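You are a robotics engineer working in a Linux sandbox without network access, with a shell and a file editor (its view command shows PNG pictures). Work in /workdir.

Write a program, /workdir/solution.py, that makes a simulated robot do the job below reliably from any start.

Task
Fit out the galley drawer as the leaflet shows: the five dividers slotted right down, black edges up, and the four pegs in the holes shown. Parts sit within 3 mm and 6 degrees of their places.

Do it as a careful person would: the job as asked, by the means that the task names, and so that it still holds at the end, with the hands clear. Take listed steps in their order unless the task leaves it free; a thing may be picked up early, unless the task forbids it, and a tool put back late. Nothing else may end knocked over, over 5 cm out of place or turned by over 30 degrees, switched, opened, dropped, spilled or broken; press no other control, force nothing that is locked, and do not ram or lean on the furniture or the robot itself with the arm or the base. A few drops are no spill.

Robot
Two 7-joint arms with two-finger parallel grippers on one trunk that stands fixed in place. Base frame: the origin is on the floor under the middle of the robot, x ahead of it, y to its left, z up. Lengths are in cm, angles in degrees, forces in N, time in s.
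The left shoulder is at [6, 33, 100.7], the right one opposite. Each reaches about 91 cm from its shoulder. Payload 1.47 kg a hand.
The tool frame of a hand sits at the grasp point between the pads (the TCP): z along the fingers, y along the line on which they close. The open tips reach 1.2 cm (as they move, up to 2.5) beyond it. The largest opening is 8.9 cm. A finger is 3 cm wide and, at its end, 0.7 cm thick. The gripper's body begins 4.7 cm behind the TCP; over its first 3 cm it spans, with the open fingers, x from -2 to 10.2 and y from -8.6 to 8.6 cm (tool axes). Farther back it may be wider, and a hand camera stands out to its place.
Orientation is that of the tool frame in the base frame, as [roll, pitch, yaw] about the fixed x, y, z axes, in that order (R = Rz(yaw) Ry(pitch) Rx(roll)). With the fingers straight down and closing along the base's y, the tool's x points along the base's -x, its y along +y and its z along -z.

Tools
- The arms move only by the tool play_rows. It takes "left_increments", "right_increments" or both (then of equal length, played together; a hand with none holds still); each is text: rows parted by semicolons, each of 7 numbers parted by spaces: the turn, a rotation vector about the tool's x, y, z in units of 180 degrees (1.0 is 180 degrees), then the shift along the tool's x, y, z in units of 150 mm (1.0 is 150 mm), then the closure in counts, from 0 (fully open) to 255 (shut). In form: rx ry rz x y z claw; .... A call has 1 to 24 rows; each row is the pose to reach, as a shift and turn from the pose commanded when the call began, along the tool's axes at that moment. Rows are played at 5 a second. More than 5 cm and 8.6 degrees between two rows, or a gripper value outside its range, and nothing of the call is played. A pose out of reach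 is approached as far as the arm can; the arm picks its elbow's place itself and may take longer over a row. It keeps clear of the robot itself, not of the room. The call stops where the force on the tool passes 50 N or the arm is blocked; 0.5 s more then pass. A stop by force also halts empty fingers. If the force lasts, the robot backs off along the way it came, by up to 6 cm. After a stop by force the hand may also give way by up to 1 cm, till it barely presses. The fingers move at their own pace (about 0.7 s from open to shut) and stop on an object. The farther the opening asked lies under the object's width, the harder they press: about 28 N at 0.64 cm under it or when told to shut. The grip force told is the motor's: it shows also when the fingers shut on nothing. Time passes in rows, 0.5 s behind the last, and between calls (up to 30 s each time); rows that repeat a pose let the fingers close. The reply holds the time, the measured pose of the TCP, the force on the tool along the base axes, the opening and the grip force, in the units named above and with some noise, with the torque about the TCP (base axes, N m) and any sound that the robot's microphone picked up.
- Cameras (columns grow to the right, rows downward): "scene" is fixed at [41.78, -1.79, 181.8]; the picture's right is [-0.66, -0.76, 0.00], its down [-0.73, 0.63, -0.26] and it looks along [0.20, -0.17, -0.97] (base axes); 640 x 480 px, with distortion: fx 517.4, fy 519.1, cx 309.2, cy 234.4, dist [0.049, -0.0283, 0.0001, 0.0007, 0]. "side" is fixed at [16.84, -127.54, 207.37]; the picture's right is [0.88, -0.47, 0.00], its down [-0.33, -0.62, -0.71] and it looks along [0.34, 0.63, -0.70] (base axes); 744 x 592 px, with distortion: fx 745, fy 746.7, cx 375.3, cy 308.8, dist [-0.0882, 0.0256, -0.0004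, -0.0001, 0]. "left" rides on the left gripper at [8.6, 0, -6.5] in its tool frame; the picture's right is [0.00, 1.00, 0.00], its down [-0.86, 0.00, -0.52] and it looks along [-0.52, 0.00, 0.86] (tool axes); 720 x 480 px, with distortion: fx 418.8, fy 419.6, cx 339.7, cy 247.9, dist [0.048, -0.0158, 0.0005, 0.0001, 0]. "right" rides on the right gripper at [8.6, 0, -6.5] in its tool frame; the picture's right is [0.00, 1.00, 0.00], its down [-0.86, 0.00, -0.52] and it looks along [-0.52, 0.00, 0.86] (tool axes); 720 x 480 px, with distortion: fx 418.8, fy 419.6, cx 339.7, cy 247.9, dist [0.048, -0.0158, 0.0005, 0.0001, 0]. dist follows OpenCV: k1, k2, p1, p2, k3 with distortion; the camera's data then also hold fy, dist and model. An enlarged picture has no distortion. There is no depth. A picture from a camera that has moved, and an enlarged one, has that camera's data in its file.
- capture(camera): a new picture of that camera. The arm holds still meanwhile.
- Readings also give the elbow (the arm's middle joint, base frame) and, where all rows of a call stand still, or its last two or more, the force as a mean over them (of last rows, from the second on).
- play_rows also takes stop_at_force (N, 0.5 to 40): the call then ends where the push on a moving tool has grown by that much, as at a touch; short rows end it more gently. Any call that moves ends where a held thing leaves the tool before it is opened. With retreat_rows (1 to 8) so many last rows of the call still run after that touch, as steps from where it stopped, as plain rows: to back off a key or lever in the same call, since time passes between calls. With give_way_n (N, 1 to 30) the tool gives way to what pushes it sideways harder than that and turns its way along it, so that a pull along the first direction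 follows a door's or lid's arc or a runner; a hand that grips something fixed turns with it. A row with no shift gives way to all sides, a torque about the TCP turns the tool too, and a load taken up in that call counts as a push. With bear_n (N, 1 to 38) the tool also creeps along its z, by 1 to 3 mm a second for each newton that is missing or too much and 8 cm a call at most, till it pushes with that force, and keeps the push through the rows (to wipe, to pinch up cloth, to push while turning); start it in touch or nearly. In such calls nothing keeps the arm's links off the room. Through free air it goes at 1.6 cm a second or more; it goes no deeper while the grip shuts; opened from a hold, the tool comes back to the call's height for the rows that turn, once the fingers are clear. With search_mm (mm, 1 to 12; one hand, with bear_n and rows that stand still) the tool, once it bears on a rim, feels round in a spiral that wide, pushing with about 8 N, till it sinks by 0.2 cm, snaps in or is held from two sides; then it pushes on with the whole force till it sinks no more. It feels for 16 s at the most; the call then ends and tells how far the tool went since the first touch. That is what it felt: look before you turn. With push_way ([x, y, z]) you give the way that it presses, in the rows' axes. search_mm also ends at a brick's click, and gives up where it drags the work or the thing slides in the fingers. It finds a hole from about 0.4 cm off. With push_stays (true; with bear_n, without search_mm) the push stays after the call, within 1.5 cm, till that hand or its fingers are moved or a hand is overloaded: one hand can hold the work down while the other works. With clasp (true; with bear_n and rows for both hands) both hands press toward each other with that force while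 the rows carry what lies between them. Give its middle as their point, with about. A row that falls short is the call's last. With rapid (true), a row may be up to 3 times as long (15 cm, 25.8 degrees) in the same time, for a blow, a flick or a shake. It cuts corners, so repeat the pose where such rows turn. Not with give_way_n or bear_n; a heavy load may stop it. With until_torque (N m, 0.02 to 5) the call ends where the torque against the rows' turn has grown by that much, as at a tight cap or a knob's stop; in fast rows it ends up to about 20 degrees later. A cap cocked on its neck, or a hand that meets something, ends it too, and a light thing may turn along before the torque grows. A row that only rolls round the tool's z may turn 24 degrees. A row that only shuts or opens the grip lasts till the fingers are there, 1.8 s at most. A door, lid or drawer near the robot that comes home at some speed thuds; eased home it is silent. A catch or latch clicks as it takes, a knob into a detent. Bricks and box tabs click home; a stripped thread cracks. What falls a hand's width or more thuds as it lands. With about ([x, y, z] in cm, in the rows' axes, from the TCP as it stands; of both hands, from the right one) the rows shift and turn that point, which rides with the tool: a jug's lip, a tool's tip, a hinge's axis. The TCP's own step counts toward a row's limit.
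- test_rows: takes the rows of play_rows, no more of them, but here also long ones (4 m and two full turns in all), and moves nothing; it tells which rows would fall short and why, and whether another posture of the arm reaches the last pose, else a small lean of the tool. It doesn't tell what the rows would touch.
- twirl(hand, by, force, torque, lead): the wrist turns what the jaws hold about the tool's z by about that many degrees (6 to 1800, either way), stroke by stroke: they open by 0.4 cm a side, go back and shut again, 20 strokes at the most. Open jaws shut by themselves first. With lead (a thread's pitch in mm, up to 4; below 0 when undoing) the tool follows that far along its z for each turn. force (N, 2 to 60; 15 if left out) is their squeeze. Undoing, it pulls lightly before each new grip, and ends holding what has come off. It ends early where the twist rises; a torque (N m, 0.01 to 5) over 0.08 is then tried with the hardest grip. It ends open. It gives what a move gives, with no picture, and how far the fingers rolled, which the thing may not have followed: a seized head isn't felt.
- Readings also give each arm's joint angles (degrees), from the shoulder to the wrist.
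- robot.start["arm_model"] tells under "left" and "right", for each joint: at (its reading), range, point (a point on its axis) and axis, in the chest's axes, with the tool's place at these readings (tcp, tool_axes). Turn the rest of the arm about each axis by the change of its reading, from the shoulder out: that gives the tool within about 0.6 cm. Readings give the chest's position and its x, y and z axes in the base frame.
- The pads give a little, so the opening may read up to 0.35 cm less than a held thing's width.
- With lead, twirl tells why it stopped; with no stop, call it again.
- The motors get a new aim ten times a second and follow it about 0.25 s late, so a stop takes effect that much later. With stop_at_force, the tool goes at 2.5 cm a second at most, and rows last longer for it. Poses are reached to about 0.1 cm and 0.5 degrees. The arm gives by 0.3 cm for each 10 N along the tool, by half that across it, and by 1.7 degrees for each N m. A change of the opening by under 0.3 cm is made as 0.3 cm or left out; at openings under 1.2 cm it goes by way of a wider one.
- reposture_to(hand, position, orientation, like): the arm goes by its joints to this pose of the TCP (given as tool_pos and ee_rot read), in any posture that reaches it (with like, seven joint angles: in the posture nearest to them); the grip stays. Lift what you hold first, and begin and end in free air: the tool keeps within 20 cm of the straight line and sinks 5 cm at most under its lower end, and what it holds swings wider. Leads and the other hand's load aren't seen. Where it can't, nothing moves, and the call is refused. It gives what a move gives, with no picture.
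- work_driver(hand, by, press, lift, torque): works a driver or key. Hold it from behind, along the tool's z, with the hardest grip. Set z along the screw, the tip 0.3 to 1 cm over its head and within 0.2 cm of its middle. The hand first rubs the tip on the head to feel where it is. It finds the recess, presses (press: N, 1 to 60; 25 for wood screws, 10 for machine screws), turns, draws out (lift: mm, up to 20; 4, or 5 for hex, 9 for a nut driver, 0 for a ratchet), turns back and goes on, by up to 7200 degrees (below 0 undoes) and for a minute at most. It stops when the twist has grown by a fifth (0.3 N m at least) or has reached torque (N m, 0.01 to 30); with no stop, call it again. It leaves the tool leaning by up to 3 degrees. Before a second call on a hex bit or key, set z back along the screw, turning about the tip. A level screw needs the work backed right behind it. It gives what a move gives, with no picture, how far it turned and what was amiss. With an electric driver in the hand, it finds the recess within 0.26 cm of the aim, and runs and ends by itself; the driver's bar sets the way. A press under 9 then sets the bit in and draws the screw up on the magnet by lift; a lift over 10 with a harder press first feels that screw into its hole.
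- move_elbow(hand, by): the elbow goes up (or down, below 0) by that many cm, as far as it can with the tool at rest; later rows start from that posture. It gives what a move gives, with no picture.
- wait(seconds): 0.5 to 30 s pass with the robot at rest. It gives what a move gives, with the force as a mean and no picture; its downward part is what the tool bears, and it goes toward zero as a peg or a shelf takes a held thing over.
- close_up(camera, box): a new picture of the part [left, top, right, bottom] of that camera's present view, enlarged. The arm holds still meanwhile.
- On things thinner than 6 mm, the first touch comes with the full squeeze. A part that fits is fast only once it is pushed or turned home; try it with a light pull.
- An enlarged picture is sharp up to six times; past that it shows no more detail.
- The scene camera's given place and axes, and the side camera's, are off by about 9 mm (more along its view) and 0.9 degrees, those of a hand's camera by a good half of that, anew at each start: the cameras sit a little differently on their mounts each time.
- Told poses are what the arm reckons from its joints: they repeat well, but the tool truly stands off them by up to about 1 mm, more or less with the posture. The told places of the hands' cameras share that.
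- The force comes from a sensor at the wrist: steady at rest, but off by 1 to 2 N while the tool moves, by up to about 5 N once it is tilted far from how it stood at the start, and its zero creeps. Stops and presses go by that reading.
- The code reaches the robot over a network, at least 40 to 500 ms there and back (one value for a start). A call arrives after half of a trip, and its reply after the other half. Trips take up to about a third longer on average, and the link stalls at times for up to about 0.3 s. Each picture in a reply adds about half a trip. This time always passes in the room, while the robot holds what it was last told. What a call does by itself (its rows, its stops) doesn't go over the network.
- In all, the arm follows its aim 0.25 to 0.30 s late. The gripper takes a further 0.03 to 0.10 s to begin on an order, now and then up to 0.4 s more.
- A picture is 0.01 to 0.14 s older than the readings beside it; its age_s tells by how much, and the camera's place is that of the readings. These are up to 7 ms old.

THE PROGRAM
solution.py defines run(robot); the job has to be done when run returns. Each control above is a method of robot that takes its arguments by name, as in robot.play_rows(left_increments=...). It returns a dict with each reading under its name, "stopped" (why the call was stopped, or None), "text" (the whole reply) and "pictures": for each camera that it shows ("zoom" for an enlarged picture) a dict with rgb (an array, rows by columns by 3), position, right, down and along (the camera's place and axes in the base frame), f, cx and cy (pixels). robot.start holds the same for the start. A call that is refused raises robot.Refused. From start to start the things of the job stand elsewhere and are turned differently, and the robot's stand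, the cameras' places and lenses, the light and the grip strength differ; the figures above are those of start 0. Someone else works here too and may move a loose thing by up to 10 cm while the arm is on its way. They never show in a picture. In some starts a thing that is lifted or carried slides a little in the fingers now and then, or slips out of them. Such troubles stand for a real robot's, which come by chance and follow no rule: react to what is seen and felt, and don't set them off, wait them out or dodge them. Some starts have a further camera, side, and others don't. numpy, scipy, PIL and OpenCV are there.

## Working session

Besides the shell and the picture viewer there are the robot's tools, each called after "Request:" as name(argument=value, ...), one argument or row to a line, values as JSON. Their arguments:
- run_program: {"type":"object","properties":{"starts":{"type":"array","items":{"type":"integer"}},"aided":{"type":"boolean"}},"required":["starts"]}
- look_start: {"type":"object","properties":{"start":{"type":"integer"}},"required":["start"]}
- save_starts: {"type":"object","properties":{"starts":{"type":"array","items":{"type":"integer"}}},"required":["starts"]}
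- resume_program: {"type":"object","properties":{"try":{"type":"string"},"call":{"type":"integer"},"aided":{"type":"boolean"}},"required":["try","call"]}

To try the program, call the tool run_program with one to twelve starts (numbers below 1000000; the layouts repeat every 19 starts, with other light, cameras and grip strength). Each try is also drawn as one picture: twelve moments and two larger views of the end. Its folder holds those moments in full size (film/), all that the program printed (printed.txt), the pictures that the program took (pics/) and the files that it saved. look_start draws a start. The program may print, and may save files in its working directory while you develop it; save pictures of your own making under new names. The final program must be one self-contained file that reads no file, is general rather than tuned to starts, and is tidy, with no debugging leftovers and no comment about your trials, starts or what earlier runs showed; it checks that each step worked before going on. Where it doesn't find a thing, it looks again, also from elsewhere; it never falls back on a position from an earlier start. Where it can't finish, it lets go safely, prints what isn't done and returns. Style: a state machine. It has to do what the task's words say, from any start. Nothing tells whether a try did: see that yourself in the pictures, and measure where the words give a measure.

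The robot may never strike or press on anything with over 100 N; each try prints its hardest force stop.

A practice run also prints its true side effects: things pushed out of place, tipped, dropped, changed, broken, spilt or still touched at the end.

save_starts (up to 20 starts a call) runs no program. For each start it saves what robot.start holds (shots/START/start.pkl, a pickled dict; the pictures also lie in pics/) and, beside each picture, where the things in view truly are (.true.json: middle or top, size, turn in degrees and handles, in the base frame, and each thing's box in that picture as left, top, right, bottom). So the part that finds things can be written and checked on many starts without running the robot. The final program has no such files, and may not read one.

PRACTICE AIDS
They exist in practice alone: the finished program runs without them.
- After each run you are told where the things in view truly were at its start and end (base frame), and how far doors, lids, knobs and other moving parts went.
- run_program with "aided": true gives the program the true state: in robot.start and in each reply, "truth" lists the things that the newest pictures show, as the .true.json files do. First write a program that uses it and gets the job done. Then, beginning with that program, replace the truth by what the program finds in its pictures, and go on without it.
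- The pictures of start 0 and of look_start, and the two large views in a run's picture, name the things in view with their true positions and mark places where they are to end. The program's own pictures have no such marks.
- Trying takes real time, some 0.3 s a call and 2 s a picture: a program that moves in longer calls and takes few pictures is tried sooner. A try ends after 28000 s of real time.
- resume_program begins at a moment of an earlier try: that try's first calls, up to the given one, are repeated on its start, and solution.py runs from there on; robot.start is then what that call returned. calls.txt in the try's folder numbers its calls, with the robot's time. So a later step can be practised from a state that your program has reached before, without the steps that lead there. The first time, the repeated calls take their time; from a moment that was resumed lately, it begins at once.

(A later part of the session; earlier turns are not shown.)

```bash
cd /workdir; ls; wc -l mod/*; cat build.sh; cat mod/40_vision.py
```

```text
build.sh
dev.py
ed.py
lg
mod
mod_bak1
mod_bak2
mod_bak3
mod_bak4
mod_bak5
pics
runs
shots
solution.py
src
st
start0
tmp
util.py
   182 mod/10_geometry.py
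   242 mod/20_arm.py
   355 mod/30_things.py
   500 mod/40_vision.py
   661 mod/50_planner.py
   617 mod/60_job.py
    84 mod/90_debug.py
  2641 total
#!/bin/bash
cd /workdir
if [ "$1" = final ]; then cat mod/[0-8]*.py > solution.py; else cat mod/[0-8]*.py mod/90_debug.py $1 > solution.py; fi
python -c "import ast;ast.parse(open('solution.py').read())" && wc -l solution.py
# --------------------------------------------------------------------------------------- vision

class Camera:
    """What is known of the error in a camera's told pose, as a twist in its own frame."""

    def __init__(self, name):
        self.name = name
        self.tolerance = np.repeat((0.5, 0.5) if name in HANDS else (0.9, 0.8), 3)
        self.wobble = np.repeat((0.05, 0.08) if name in HANDS else (0.01, 0.01), 3)
        self.forget()

    def forget(self):
        self.offset, self.spread = np.zeros(6), np.diag(self.tolerance ** 2)


class View:
    """One picture, with the boxes of the robot as it stood."""

    STEPS = {"red": 0.12, "blue": 0.1, "warm": 0.05, "orange": 0.1, "light": 0.15}

    def __init__(self, camera, picture, robot_shape):
        self.camera, self.robot_shape = camera, robot_shape
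        axes = np.column_stack([picture[key] for key in ("right", "down", "along")])
        self.told = pose(Rotation.from_matrix(axes).as_matrix(), picture["position"])
        self.slip = np.zeros(6)
        self.focal = np.array([picture["f"], picture.get("fy", picture["f"])])
        self.centre = np.array([picture["cx"], picture["cy"]]) - 0.5
        self.distortion = picture.get("dist", np.zeros(5))
        rgb = picture["rgb"].astype(np.float32)
        self.size = np.array(rgb.shape[1::-1])
        self.explained = np.zeros(rgb.shape[:2], np.uint8)
        red, green, blue = np.moveaxis(np.log(cv2.GaussianBlur(rgb, (0, 0), 0.7) + 10), 2, 0)
        orange = rgb @ np.float32((1, -0.6, -0.55)) / 128
        self.channels = {"red": rgb[..., 0] / 255, "blue": rgb[..., 2] / 255,
                         "light": np.log(rgb.mean(2) + 10), "warm": (red - blue) / 3,
                         "orange": orange, "rust": orange + red - 1.5 * green + 0.5 * blue}

    @property
    def frame(self):
        return self.told @ twist(self.camera.offset + self.slip)

    def project(self, points):
        """Pixels of points in the base frame; those behind the camera fall far outside."""
        frame = self.frame
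        local = (np.reshape(points, (-1, 3)) - frame[:3, 3]) @ frame[:3, :3]
        depth = np.maximum(local[:, 2], 1e-3)
        x, y = local[:, 0] / depth, local[:, 1] / depth
        k1, k2, p1, p2, k3 = self.distortion
        r = np.minimum(x * x + y * y, 1.5)
        gain = 1 + r * (k1 + r * (k2 + r * k3))
        bent = [x * gain + 2 * p1 * x * y + p2 * (r + 2 * x * x),
                y * gain + 2 * p2 * x * y + p1 * (r + 2 * y * y)]
        pixels = np.where(depth > 1, bent * self.focal[:, None] + self.centre[:, None], -1e4)
        return pixels.T.reshape(np.shape(points)[:-1] + (2,))

    def fresh(self, pixels):
        """Which pixels are in the picture and not yet explained."""
        column, row = np.moveaxis(np.clip(pixels.round(), 0, self.size - 1).astype(int), -1, 0)
        return ((pixels > 4) & (pixels < self.size - 5)).all(-1) & (self.explained[row, column] == 0)

    def faces(self, thing):
        """Whether any of a thing is in the picture."""
        pixels = self.project(thing.boxes().corners().reshape(-1, 3))
        return (pixels.max(0) > 0).all() and (pixels.min(0) < self.size).all()

    def shows(self, points, scenery):
        return (self.fresh(self.project(points))
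                & ~(scenery + self.robot_shape).hide(self.frame[:3, 3], points))

    def cover(self, corners):
        """A mask of the pixels that boxes with these corners cover."""
        mask = np.zeros_like(self.explained)
        for pixels in self.project(corners):
            if abs(pixels).max() < 9000:
                cv2.fillConvexPoly(mask, cv2.convexHull(np.ascontiguousarray(pixels.round(), np.int32)), 1)
        return mask

    def explain(self, things):
        """Marks the edges of known things, and all of the leaflet, as telling nothing new."""
        self.explained[:] = 0
        points = joined(things).edge_points(100)
        points = points[self.shows(points, joined(things))]
        radii = 1 + 0.22 * self.focal[0] / length(points - self.frame[:3, 3], axis=1)
        self.explained = self.cover(joined(t for t in things if type(t) is Leaflet).corners())
        for pixel, radius in zip(self.project(points).round().astype(int).tolist(), radii):
            cv2.circle(self.explained, pixel, round(radius), 1, -1)

    def values(self, channel, pixels):
        return map_coordinates(self.channels[channel], [pixels[..., 1], pixels[..., 0]],
                               order=1, mode="nearest")

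    def segments(self):
        """The straight edges in the picture, each as the rays through its ends."""
        grey = np.clip(np.exp(self.channels["light"]) - 10, 0, 255).astype(np.uint8)
        ends = cv2.createLineSegmentDetector().detect(grey)[0].reshape(-1, 2, 2)
        fresh = self.fresh(np.linspace(ends[:, 0], ends[:, 1], 9)).mean(0) > 0.5
        ends = ends[fresh & (length(ends[:, 0] - ends[:, 1], axis=1) > 18)]
        flat = cv2.undistortPoints((ends.reshape(-1, 1, 2) - self.centre) / self.focal, np.eye(3),
                                   np.array(self.distortion, float)).reshape(-1, 2, 2)
        return unit(np.insert(flat, 2, 1, axis=2) @ self.frame[:3, :3].T)

    def contrast(self, ends):
        """For lines in space, given by their ends: how plainly an edge runs along them, -1 to 2."""
        pixels = self.project(np.linspace(ends[..., 0, :], ends[..., 1, :], 10))
        across = 1.5 * unit(pixels[-1] - pixels[0])[..., ::-1] * (-1, 1)
        steps = self.values("light", pixels + across) - self.values("light", pixels - across)
        fresh = self.fresh(pixels)
        return 3 * abs((np.tanh(steps / 0.12) * fresh).mean(0)) - fresh.mean(0)

    def visible_edges(self, thing, scenery):
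        samples = thing.edges(apply(inverse(thing.pose), self.frame[:3, 3]))
        edges = Edges(*map(np.array, zip(*samples)))
        shown = self.shows(apply(thing.pose, edges.point), scenery)
        return Edges(*(field[shown] for field in edges))

    def support(self, edges, poses, width):
        """For each pose of a thing, a soft count of its edge samples that lie on a step."""
        sight = apply(inverse(poses[0]), self.frame[:3, 3]) - edges.point
        across = unit(np.cross(sight, edges.along))
        across *= (np.sign(dot(across, edges.rise))
                   * np.maximum(width, 1.2 * length(sight, axis=1) / self.focal[0]))[:, None]
        total = np.zeros(len(poses))
        for channel in set(edges.channel):
            i = edges.channel == channel
            high, low = (self.values(channel, self.project(apply(poses, edges.point[i] + way)))
                         for way in (across[i], -across[i]))
            steps = np.tanh((high - low) / self.STEPS[channel])
            total += (1.5 * abs(steps) - 0.5 if channel == "light" else steps).sum(1)
        return total

    def find_edges(self, thing, scenery, reach):
        """Searches across each visible edge sample, `reach` cm to both sides, for its step."""
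        local, along, rise, channels = self.visible_edges(thing, scenery)
        points = apply(thing.pose, local)
        pixels = self.project(points)
        along = unit(self.project(apply(thing.pose, local + 0.01 * along)) - pixels)
        across = along[:, ::-1] * (-1, 1)
        rising = self.project(apply(thing.pose, local + 0.01 * rise)) - pixels
        across *= np.sign(dot(across, rising))[:, None]
        scale = self.focal[0] / apply(inverse(self.frame), points)[:, 2]
        radius = np.maximum(reach * scale, 1.5)
        ticks = np.arange(-24, 25) * np.maximum(radius / 20, 0.4)[:, None]
        profiles = np.zeros(ticks.shape)
        for channel, aside in product(set(channels), (-1, 0, 1)):
            i = channels == channel
            spots = (pixels[i] + aside * along[i])[:, None] + ticks[i, :, None] * across[i, None]
            profiles[i] += self.values(channel, spots) / 3
        slope = gaussian_filter1d(profiles, 2, axis=1, order=1)
        slope[channels == "light"] = abs(slope[channels == "light"]) / 2
        peaks = (slope[:, 1:-1] >= slope[:, :-2]) & (slope[:, 1:-1] > slope[:, 2:])
        worth = peaks * slope[:, 1:-1] * np.exp(-0.5 * (ticks[:, 1:-1] / radius[:, None]) ** 2)
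        rows, best = np.arange(len(points)), worth.argmax(1) + 1
        before, top, after = (slope[rows, best + k] for k in (-1, 0, 1))
        fraction = 0.5 * (before - after) / np.minimum(before - 2 * top + after, -1e-9)
        miss = ticks[rows, best] + np.clip(fraction, -1, 1) * ticks[:, 25]
        found = (worth[rows, best - 1] > 0.002) & (top > 0.004)
        return Sighting(self, thing, len(points), local[found],
                        (pixels + miss[:, None] * across)[found], across[found],
                        np.hypot(0.35, 0.012 * scale[found]), radius[found])


class Sighting(namedtuple("Sighting", "view thing expected points pixels across noise radius")):
    """The edge points of one thing that were found in one view."""

    def errors(self):
        pixels = self.view.project(apply(self.thing.pose, self.points))
        return dot(pixels - self.pixels, self.across)

    def agreeing(self):
        return int((abs(self.errors()) < 2 * self.noise).sum())

    def slopes(self, pivot):
        """How the errors change with a twist of the camera, and with one of the thing."""
        points, frame = apply(self.thing.pose, self.points), self.view.frame
        seen = apply(inverse(frame), points)
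        pull = self.across * self.view.focal
        pull = np.c_[pull, -dot(pull, seen[:, :2]) / seen[:, 2]] / seen[:, 2:]
        push = pull @ frame[:3, :3].T @ pivot[:3, :3]
        return (-np.c_[pull, np.radians(np.cross(seen, pull))],
                np.c_[push, np.radians(np.cross(apply(inverse(pivot), points), push))])


def fit(views, freedoms, others=(), reach=0.8, calibrate=False):
    """Moves the things in `freedoms` till their edges agree with the views.

    `others` only hide edges. With `calibrate` the cameras' offsets are solved for as well.
    Returns each thing's agreement with the views.
    """
    things = list(freedoms)
    cameras = list({view.camera.name: view.camera for view in views}.values()) * calibrate
    block = {key: slice(6 * k, 6 * k + 6) for k, key in enumerate(things + views + cameras)}
    starts = {thing: thing.pose for thing in things}
    state, prior = np.zeros(6 * len(block)), np.zeros((6 * len(block),) * 2)
    for thing, (_, tolerance) in freedoms.items():
        prior[block[thing], block[thing]] = np.diag(tolerance ** -2.0)
    for view in views:
        spread = np.diag(view.camera.wobble ** 2) + view.camera.spread * (not calibrate)
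        state[block[view]], prior[block[view], block[view]] = view.slip, inverse(spread)
    for camera in cameras:
        state[block[camera]] = camera.offset
        prior[block[camera], block[camera]] = np.diag(camera.tolerance ** -2.0)

    for radius in np.geomspace(reach, 0.06, 5):
        sightings = [view.find_edges(thing, thing.screens([*things, *others]), radius)
                     for view, thing in product(views, things)]
        for softness in (1, 0.6, 0.35, 0.2):
            normal, gradient = prior.copy(), prior @ state
            for seen in sightings:
                errors, slopes = seen.errors(), np.zeros((len(seen.points), len(state)))
                by_camera, slopes[:, block[seen.thing]] = seen.slopes(freedoms[seen.thing][0])
                for key in [seen.view] + [seen.view.camera] * calibrate:
                    slopes[:, block[key]] = by_camera
                limit = np.maximum(softness * seen.radius, seen.noise)
                weighted = slopes.T / seen.noise ** 2 / (1 + (errors / limit) ** 2) ** 2
                normal += weighted @ slopes
                gradient += weighted @ errors
            state = state - np.linalg.solve(normal, gradient)
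            for thing, (pivot, _) in freedoms.items():
                thing.pose = pivot @ twist(state[block[thing]]) @ inverse(pivot) @ starts[thing]
            for view in views:
                view.slip = state[block[view]]
            for camera in cameras:
                camera.offset = state[block[camera]]
    for camera in cameras:
        camera.spread = 4 * inverse(normal)[block[camera], block[camera]]
    agreement = {}
    for thing in things:
        mine = [seen for seen in sightings if seen.thing is thing]
        counts = np.array([(seen.agreeing(), seen.expected) for seen in mine])
        agreement[thing] = Agreement(*counts.sum(0),
                                     (counts[:, 0] > np.maximum(counts[:, 1] / 2, 5)).sum())
    return agreement


class Agreement(namedtuple("Agreement", "count expected views")):
    """How many of a thing's visible edge samples lie on edges, and in how many views most do."""

    @property
    def share(self):
        return self.count / max(self.expected, 1)

    @property
    def good(self):
        return self.share > 0.55 and self.count >= 12

    @property
    def worth(self):
        return self.count * (2 - 1 / max(self.share, 0.1))


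def snap(views, thing, freedom, others=()):
    """Moves a thing, within its freedom, to where most edge samples lie on steps; tells how many."""
    (pivot, tolerance), random = freedom, np.random.default_rng(0)
    edges = [view.visible_edges(thing, thing.screens(others)) for view in views]
    best = np.zeros((1, 6))
    for count, spread, width in ((1500, 1, 0.3), (400, 0.35, 0.25), (300, 0.12, 0.15)):
        trials = np.r_[best, best[random.integers(len(best), size=count)]
                       + random.normal(size=(count, 6)) * tolerance * spread]
        poses = pivot @ twist(trials) @ inverse(pivot) @ thing.pose
        scores = (sum(view.support(mine, poses, width) for view, mine in zip(views, edges))
                  - ((trials / tolerance) ** 2).sum(1))
        best = trials[np.argsort(-scores)[:10]]
    thing.pose = poses[scores.argmax()]
    return scores.max()


def measure(views, thing, others=(), reach=0.25):
    """Finds the pose of a thing that stands near where it is supposed to."""
    views = [view for view in views if view.faces(thing)] or views[:1]
    snap(views, thing, thing.freedom(), others)
    thing.agreement = fit(views, {thing: thing.freedom()}, others, reach)[thing]
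    return thing.agreement


class Scan:
    """Looks for patterns all over the table, in views laid onto level planes."""

    CELL = 0.3
    XS, YS = np.arange(46, 112, CELL), np.arange(-72, 72, CELL)

    def __init__(self, views, table, scenery):
        self.views, self.table, self.scenery, self.planes = views, table, scenery, {}

    def cue(self, name, height):
        """How dark, pale, orange or rust (orange in shade) each cell stands out, from 0 to 1."""
        if (name, height) not in self.planes:
            grid = np.stack(np.meshgrid(self.XS, self.YS, [self.table + height], indexing="ij"), -1)
            total, count = 0, 0
            for view in self.views:
                pixels = np.ascontiguousarray(view.project(grid[:, :, 0]), np.float32)
                boxes = (self.scenery + view.robot_shape).corners()
                higher = boxes[boxes[..., 2].max(1) > self.table + height + 0.1]
                shown = cv2.remap(1 - view.cover(higher), pixels, None, cv2.INTER_NEAREST)
                channel = view.channels[{"dark": "light", "pale": "warm"}.get(name, name)]
                plane = cv2.remap(channel, pixels, None, cv2.INTER_LINEAR,
                                  borderMode=cv2.BORDER_REPLICATE)
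                wood = np.percentile(plane[shown > 0], 70) if shown.any() else 1
                if name == "dark":
                    plane = cv2.morphologyEx(plane, cv2.MORPH_BLACKHAT, np.ones((9, 9))) / 0.9
                elif name == "pale":
                    plane = (wood - plane) / 0.15
                else:
                    plane = cv2.morphologyEx(np.maximum(plane, wood), cv2.MORPH_TOPHAT,
                                             np.ones((15, 15))) / 0.22
                total, count = total + np.clip(plane, 0, 1) * shown, count + shown
            self.planes[name, height] = (total / np.maximum(count, min(2, len(self.views)))).astype(np.float32)
        return self.planes[name, height]

    def candidates(self, kind, stances, most, least=0.3):
        """The likeliest places for a kind of thing, the best first."""
        shape, border, options = (len(self.XS), len(self.YS)), 90, []
        best, which = np.full(shape, -1, np.float32), np.zeros(shape, int)
        for stance in stances:
            planes = {(cue, z): np.pad(self.cue(cue, z), border)
                      for _, _, z, cue, _ in stance.marks}
            for turn in spin(Z, stance.turns):
                score = np.zeros(shape, np.float32)
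                for x, y, z, cue, weight in stance.marks:
                    i, j = (turn[:2, :2] @ (x, y) / self.CELL).round().astype(int) + border
                    score += weight * planes[cue, z][i:i + shape[0], j:j + shape[1]]
                which[score > best] = len(options)
                best = np.maximum(best, score)
                options.append((pose(turn) @ stance.rest, stance.play))
        best = cv2.GaussianBlur(best, (0, 0), 0.6)
        found = []
        peaks = np.argwhere((best > least) & (best == cv2.dilate(best, np.ones((7, 7)))))
        for i, j in sorted(peaks, key=lambda cell: -best[tuple(cell)]):
            rest, play = options[which[i, j]]
            thing = kind(shifted(rest, (self.XS[i], self.YS[j], self.table)), play)
            if all(length(thing.position - other.position) > 1.5 for other in found):
                found.append(thing)
            if len(found) == most:
                break
        return found


def lines_in_space(views, table, scenery, most=24):
    """The ends of straight edges above the table that several views show and nothing known has."""
    rays, found = [view.segments() for view in views], []
    for (mine, view), (theirs, other) in permutations(zip(rays, views), 2):
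        eye, apart = view.frame[:3, 3], other.frame[:3, 3] - view.frame[:3, 3]
        normals = unit(np.cross(theirs[:, 0], theirs[:, 1]))
        depths = (normals @ apart) / (mine @ normals.T + 1e-9)
        heights = eye[2] + depths * mine[..., 2:] - table
        i, j = np.nonzero(((heights > 0.3) & (heights < 12) & (depths > 0)).all(1))
        ends = eye + depths[i, :, j, None] * mine[i]
        span = length(ends[:, 1] - ends[:, 0], axis=1)
        middle = ends.mean(1) - other.frame[:3, 3]
        seen = (angle_between(theirs[j], middle[:, None]).max(1)
                < angle_between(theirs[j, 0], theirs[j, 1]))
        found.append(ends[seen & (span > 4) & (span < 24) & (abs(np.diff(ends[..., 2])[:, 0]) < 0.6 * span)])
    ends = np.concatenate(found)
    ends = ends[(abs(ends.mean(1)[:, :2] - (78, 0)) < (30, 70)).all(1)]
    scores = sum(view.contrast(ends) for view in views) * np.sqrt(length(ends[:, 1] - ends[:, 0], axis=1))
    ends = ends[np.argsort(-scores)[:4000]]
    points = np.linspace(ends[:, 0], ends[:, 1], 5).reshape(-1, 3)
    gaps = POINT.gaps(scenery, pose(position=points), 1.0).reshape(5, -1)
    ends, lines = ends[np.median(gaps, axis=0) > 0.25], []
    while len(ends) and len(lines) < most:
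        lines.append(ends[0])
        off = length(np.cross(ends - ends[0, 0], unit(ends[0, 1] - ends[0, 0])), axis=2)
        ends = ends[off.max(1) > 0.7]
    return lines


def fallen_dividers(kinds, views, table, scenery, most=8):
    """The likeliest poses of dividers that lie anyhow, built on lines that may be long edges."""
    trials = []
    for ends in lines_in_space(views, table, scenery):
        along, span = unit(ends[1] - ends[0]), length(ends[1] - ends[0])
        widths = spin(along, np.arange(0, 360, 3)) @ frame_along(along)[:, 0]
        widths = widths[ends.mean(0)[2] + 5 * widths[:, 2] > table]
        scores = sum(view.contrast(ends + 4.95 * widths[:, None]) for view in views)
        peaks = np.flatnonzero((scores >= np.roll(scores, 1)) & (scores >= np.roll(scores, -1)))
        for width, kind, up, way in product(widths[peaks[np.argsort(-scores[peaks])[:3]]], kinds,
                                            (1, -1), (1, -1)):
            axes = frame_along(up * width, way * along)
            slack = max(kind.HALF_LENGTH - span / 2, 0) + 0.4
            if way > 0 or len(kind.alike) == 1:
                thing = kind(pose(axes, ends.mean(0) + 2.5 * width - 0.3 * axes[:, 1] * np.sign(axes[2, 1])),
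                             kind.LOOSE_PLAY)
                poses = thing.pose @ pose(position=np.arange(-slack, slack, 0.3)[:, None] * X)
                support = sum((view.support(view.visible_edges(thing, scenery), poses, 0.2)
                               for view in views if view.faces(thing)), np.zeros(len(poses)))
                thing.pose = poses[support.argmax()]
                trials.append((support.max(), thing))
    return [thing for _, thing in sorted(trials, key=lambda trial: -trial[0])[:most]]


def confirm(candidates, views, known=(), reaches=(0.25,)):
    """Those candidates that the views bear out, measured and apart; the surest first."""
    def set_slips(slips):
        for view, slip in zip(views, slips):
            view.slip = slip

    def same(thing, other):
        crossing = isinstance(thing, Divider) and abs(dot(thing.pose[:3, 0], other.pose[:3, 0])) < 0.8
        return thing.boxes().gap(other.boxes()) < -thing.EXCESS - other.EXCESS and not crossing

    trials, found = [], []
    for candidate, reach in product(candidates, reaches):
        # Measured, then turned end for end and measured again, for as long as that helps.
        frame, best = candidate.pose, 0.3
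        for turn in range(5):
            set_slips(np.zeros((len(views), 6)))
            thing = type(candidate)(frame, candidate.play)
            share = measure(views, thing, known, reach).share
            trials.append((thing, [view.slip for view in views]))
            if len(thing.look_alikes()) == 1 or turn and share < best:
                break
            frame, best = thing.look_alikes()[1], max(best, share)
    set_slips(np.zeros((len(views), 6)))
    for thing, slips in sorted(trials, key=lambda trial: -trial[0].agreement.worth):
        rivals = found + [other for other in known if isinstance(other, Part)]
        if thing.agreement.good and not any(same(thing, other) for other in rivals):
            if not found:
                set_slips(slips)
            found.append(thing)
    return found


def search(kind, views, table, known=(), tries=3, reaches=(0.45, 0.8, 1.4), hints=()):
    """A large thing, wherever the views show it, or None."""
    candidates = Scan(views, table, joined(known)).candidates(kind, kind.stances, tries)
    return next(iter(confirm([*candidates, *hints], views, known, reaches)), None)


def calibrate_on(drawer, views, table):
    """Solves for the cameras' errors from those views that show the drawer, and returns these."""
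    usable = []
    for view in views:
        seen = search(Drawer, [view], table, hints=[drawer])
        if seen and seen.agreement.share > 0.66 and not apart(drawer.pose, seen.pose, 7, 10):
            frame = drawer.pose @ inverse(seen.pose) @ view.frame
            view.slip = untwist(inverse(view.told) @ frame) - view.camera.offset
            usable.append(view)
    if usable:
        freedom = drawer.freedom((4, 4, 0.25, 0.05, 0.05, 5))
        fit(usable, {drawer: freedom}, reach=0.3, calibrate=True)
    return usable


def settle_ends(views, peg, others):
    """Turns a peg end for end if its whole outline, and the end face in sight, fit better so."""
    trials = []
    for peg.pose in peg.look_alikes():
        worth, face = measure(views, peg, others).worth, PegFace(peg.pose)
        for view in views:
            worth += view.support(view.visible_edges(face, joined(others)), face.pose[None], 0.08)[0]
        trials.append((worth, peg.pose))
    peg.pose = max(trials, key=lambda trial: trial[0])[1]


def find_missing(views, table, known, hints):
    """The parts that are not among the known things: first as they usually stand, then anyhow."""
    things = list(known)
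    for usual, family in product((True, False, False), ((Cross, Comb), (Peg,))):
        kinds = [kind for kind in family if sum(type(thing) is kind for thing in things) < kind.COUNT]
        for view in views if kinds else ():
            view.explain(things)
        scan = Scan(views, table, joined(things))
        candidates = [part for part in hints if type(part) in kinds]
        for kind in kinds:
            candidates += scan.candidates(kind, kind.stances, 8)
        if Peg in kinds and not usual:
            candidates += [peg for group in Peg.tumbles for peg in scan.candidates(Peg, group, 3)]
        elif kinds and not usual:
            candidates += fallen_dividers(kinds, views, table, joined(things))
        for part in confirm(candidates, views, things):
            if (part.agreement.views > 1 and part.agreement.share > (0.7 if usual else 0.6)
                    and part.boxes().gap(table_top(table) + joined(things), 4.0) < 3.5
                    and sum(type(thing) is type(part) for thing in things) < part.COUNT):
                things.append(part)
    for view in views:
        view.explain([])
    for part in things[len(known):]:
        if type(part) is Peg and len(part.look_alikes()) > 1:
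            settle_ends(views, part, [thing for thing in things if thing is not part])
    return things[len(known):]


def read_peg_holes(view, leaflet):
    """The holes that hold pegs in the leaflet's drawing from above, or None if it isn't clear."""
    def warmth(spots, shift):
        x, y = np.moveaxis(np.array(spots, float) * 0.341 + shift, -1, 0)
        points = apply(leaflet.pose @ Leaflet.SHEET, np.stack([0 * x, -13.56 - x, 7.0 + y], -1))
        return view.values("warm", view.project(points))

    holes = np.array(Drawer.HOLES)
    walls = [(-16.6, y) for y in range(-9, 10, 2)] + [(x, 11.4) for x in range(-15, -4)]
    floor = list(product((-15.2, -11.75, -8.25, -4.8), (-9.8, -6, -2, 2, 6, 9.8)))
    shift = max(product(np.arange(-1, 1, 0.04), repeat=2), key=lambda shift: (
        warmth(holes, shift).mean() + warmth(walls, shift).mean() - 2 * warmth(floor, shift).mean()))
    filled = warmth(holes[:, None] + 0.75 * ring(12)[:, :2], shift).mean(1)
    order = np.argsort(-filled)
    if filled[order[3]] - filled[order[4]] < max(0.04, filled[order[4]] - filled[order[-1]]):
        return None
    return sorted((Drawer.HOLES[k] for k in order[:4]), key=lambda hole: (-hole[1], hole[0]))
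```

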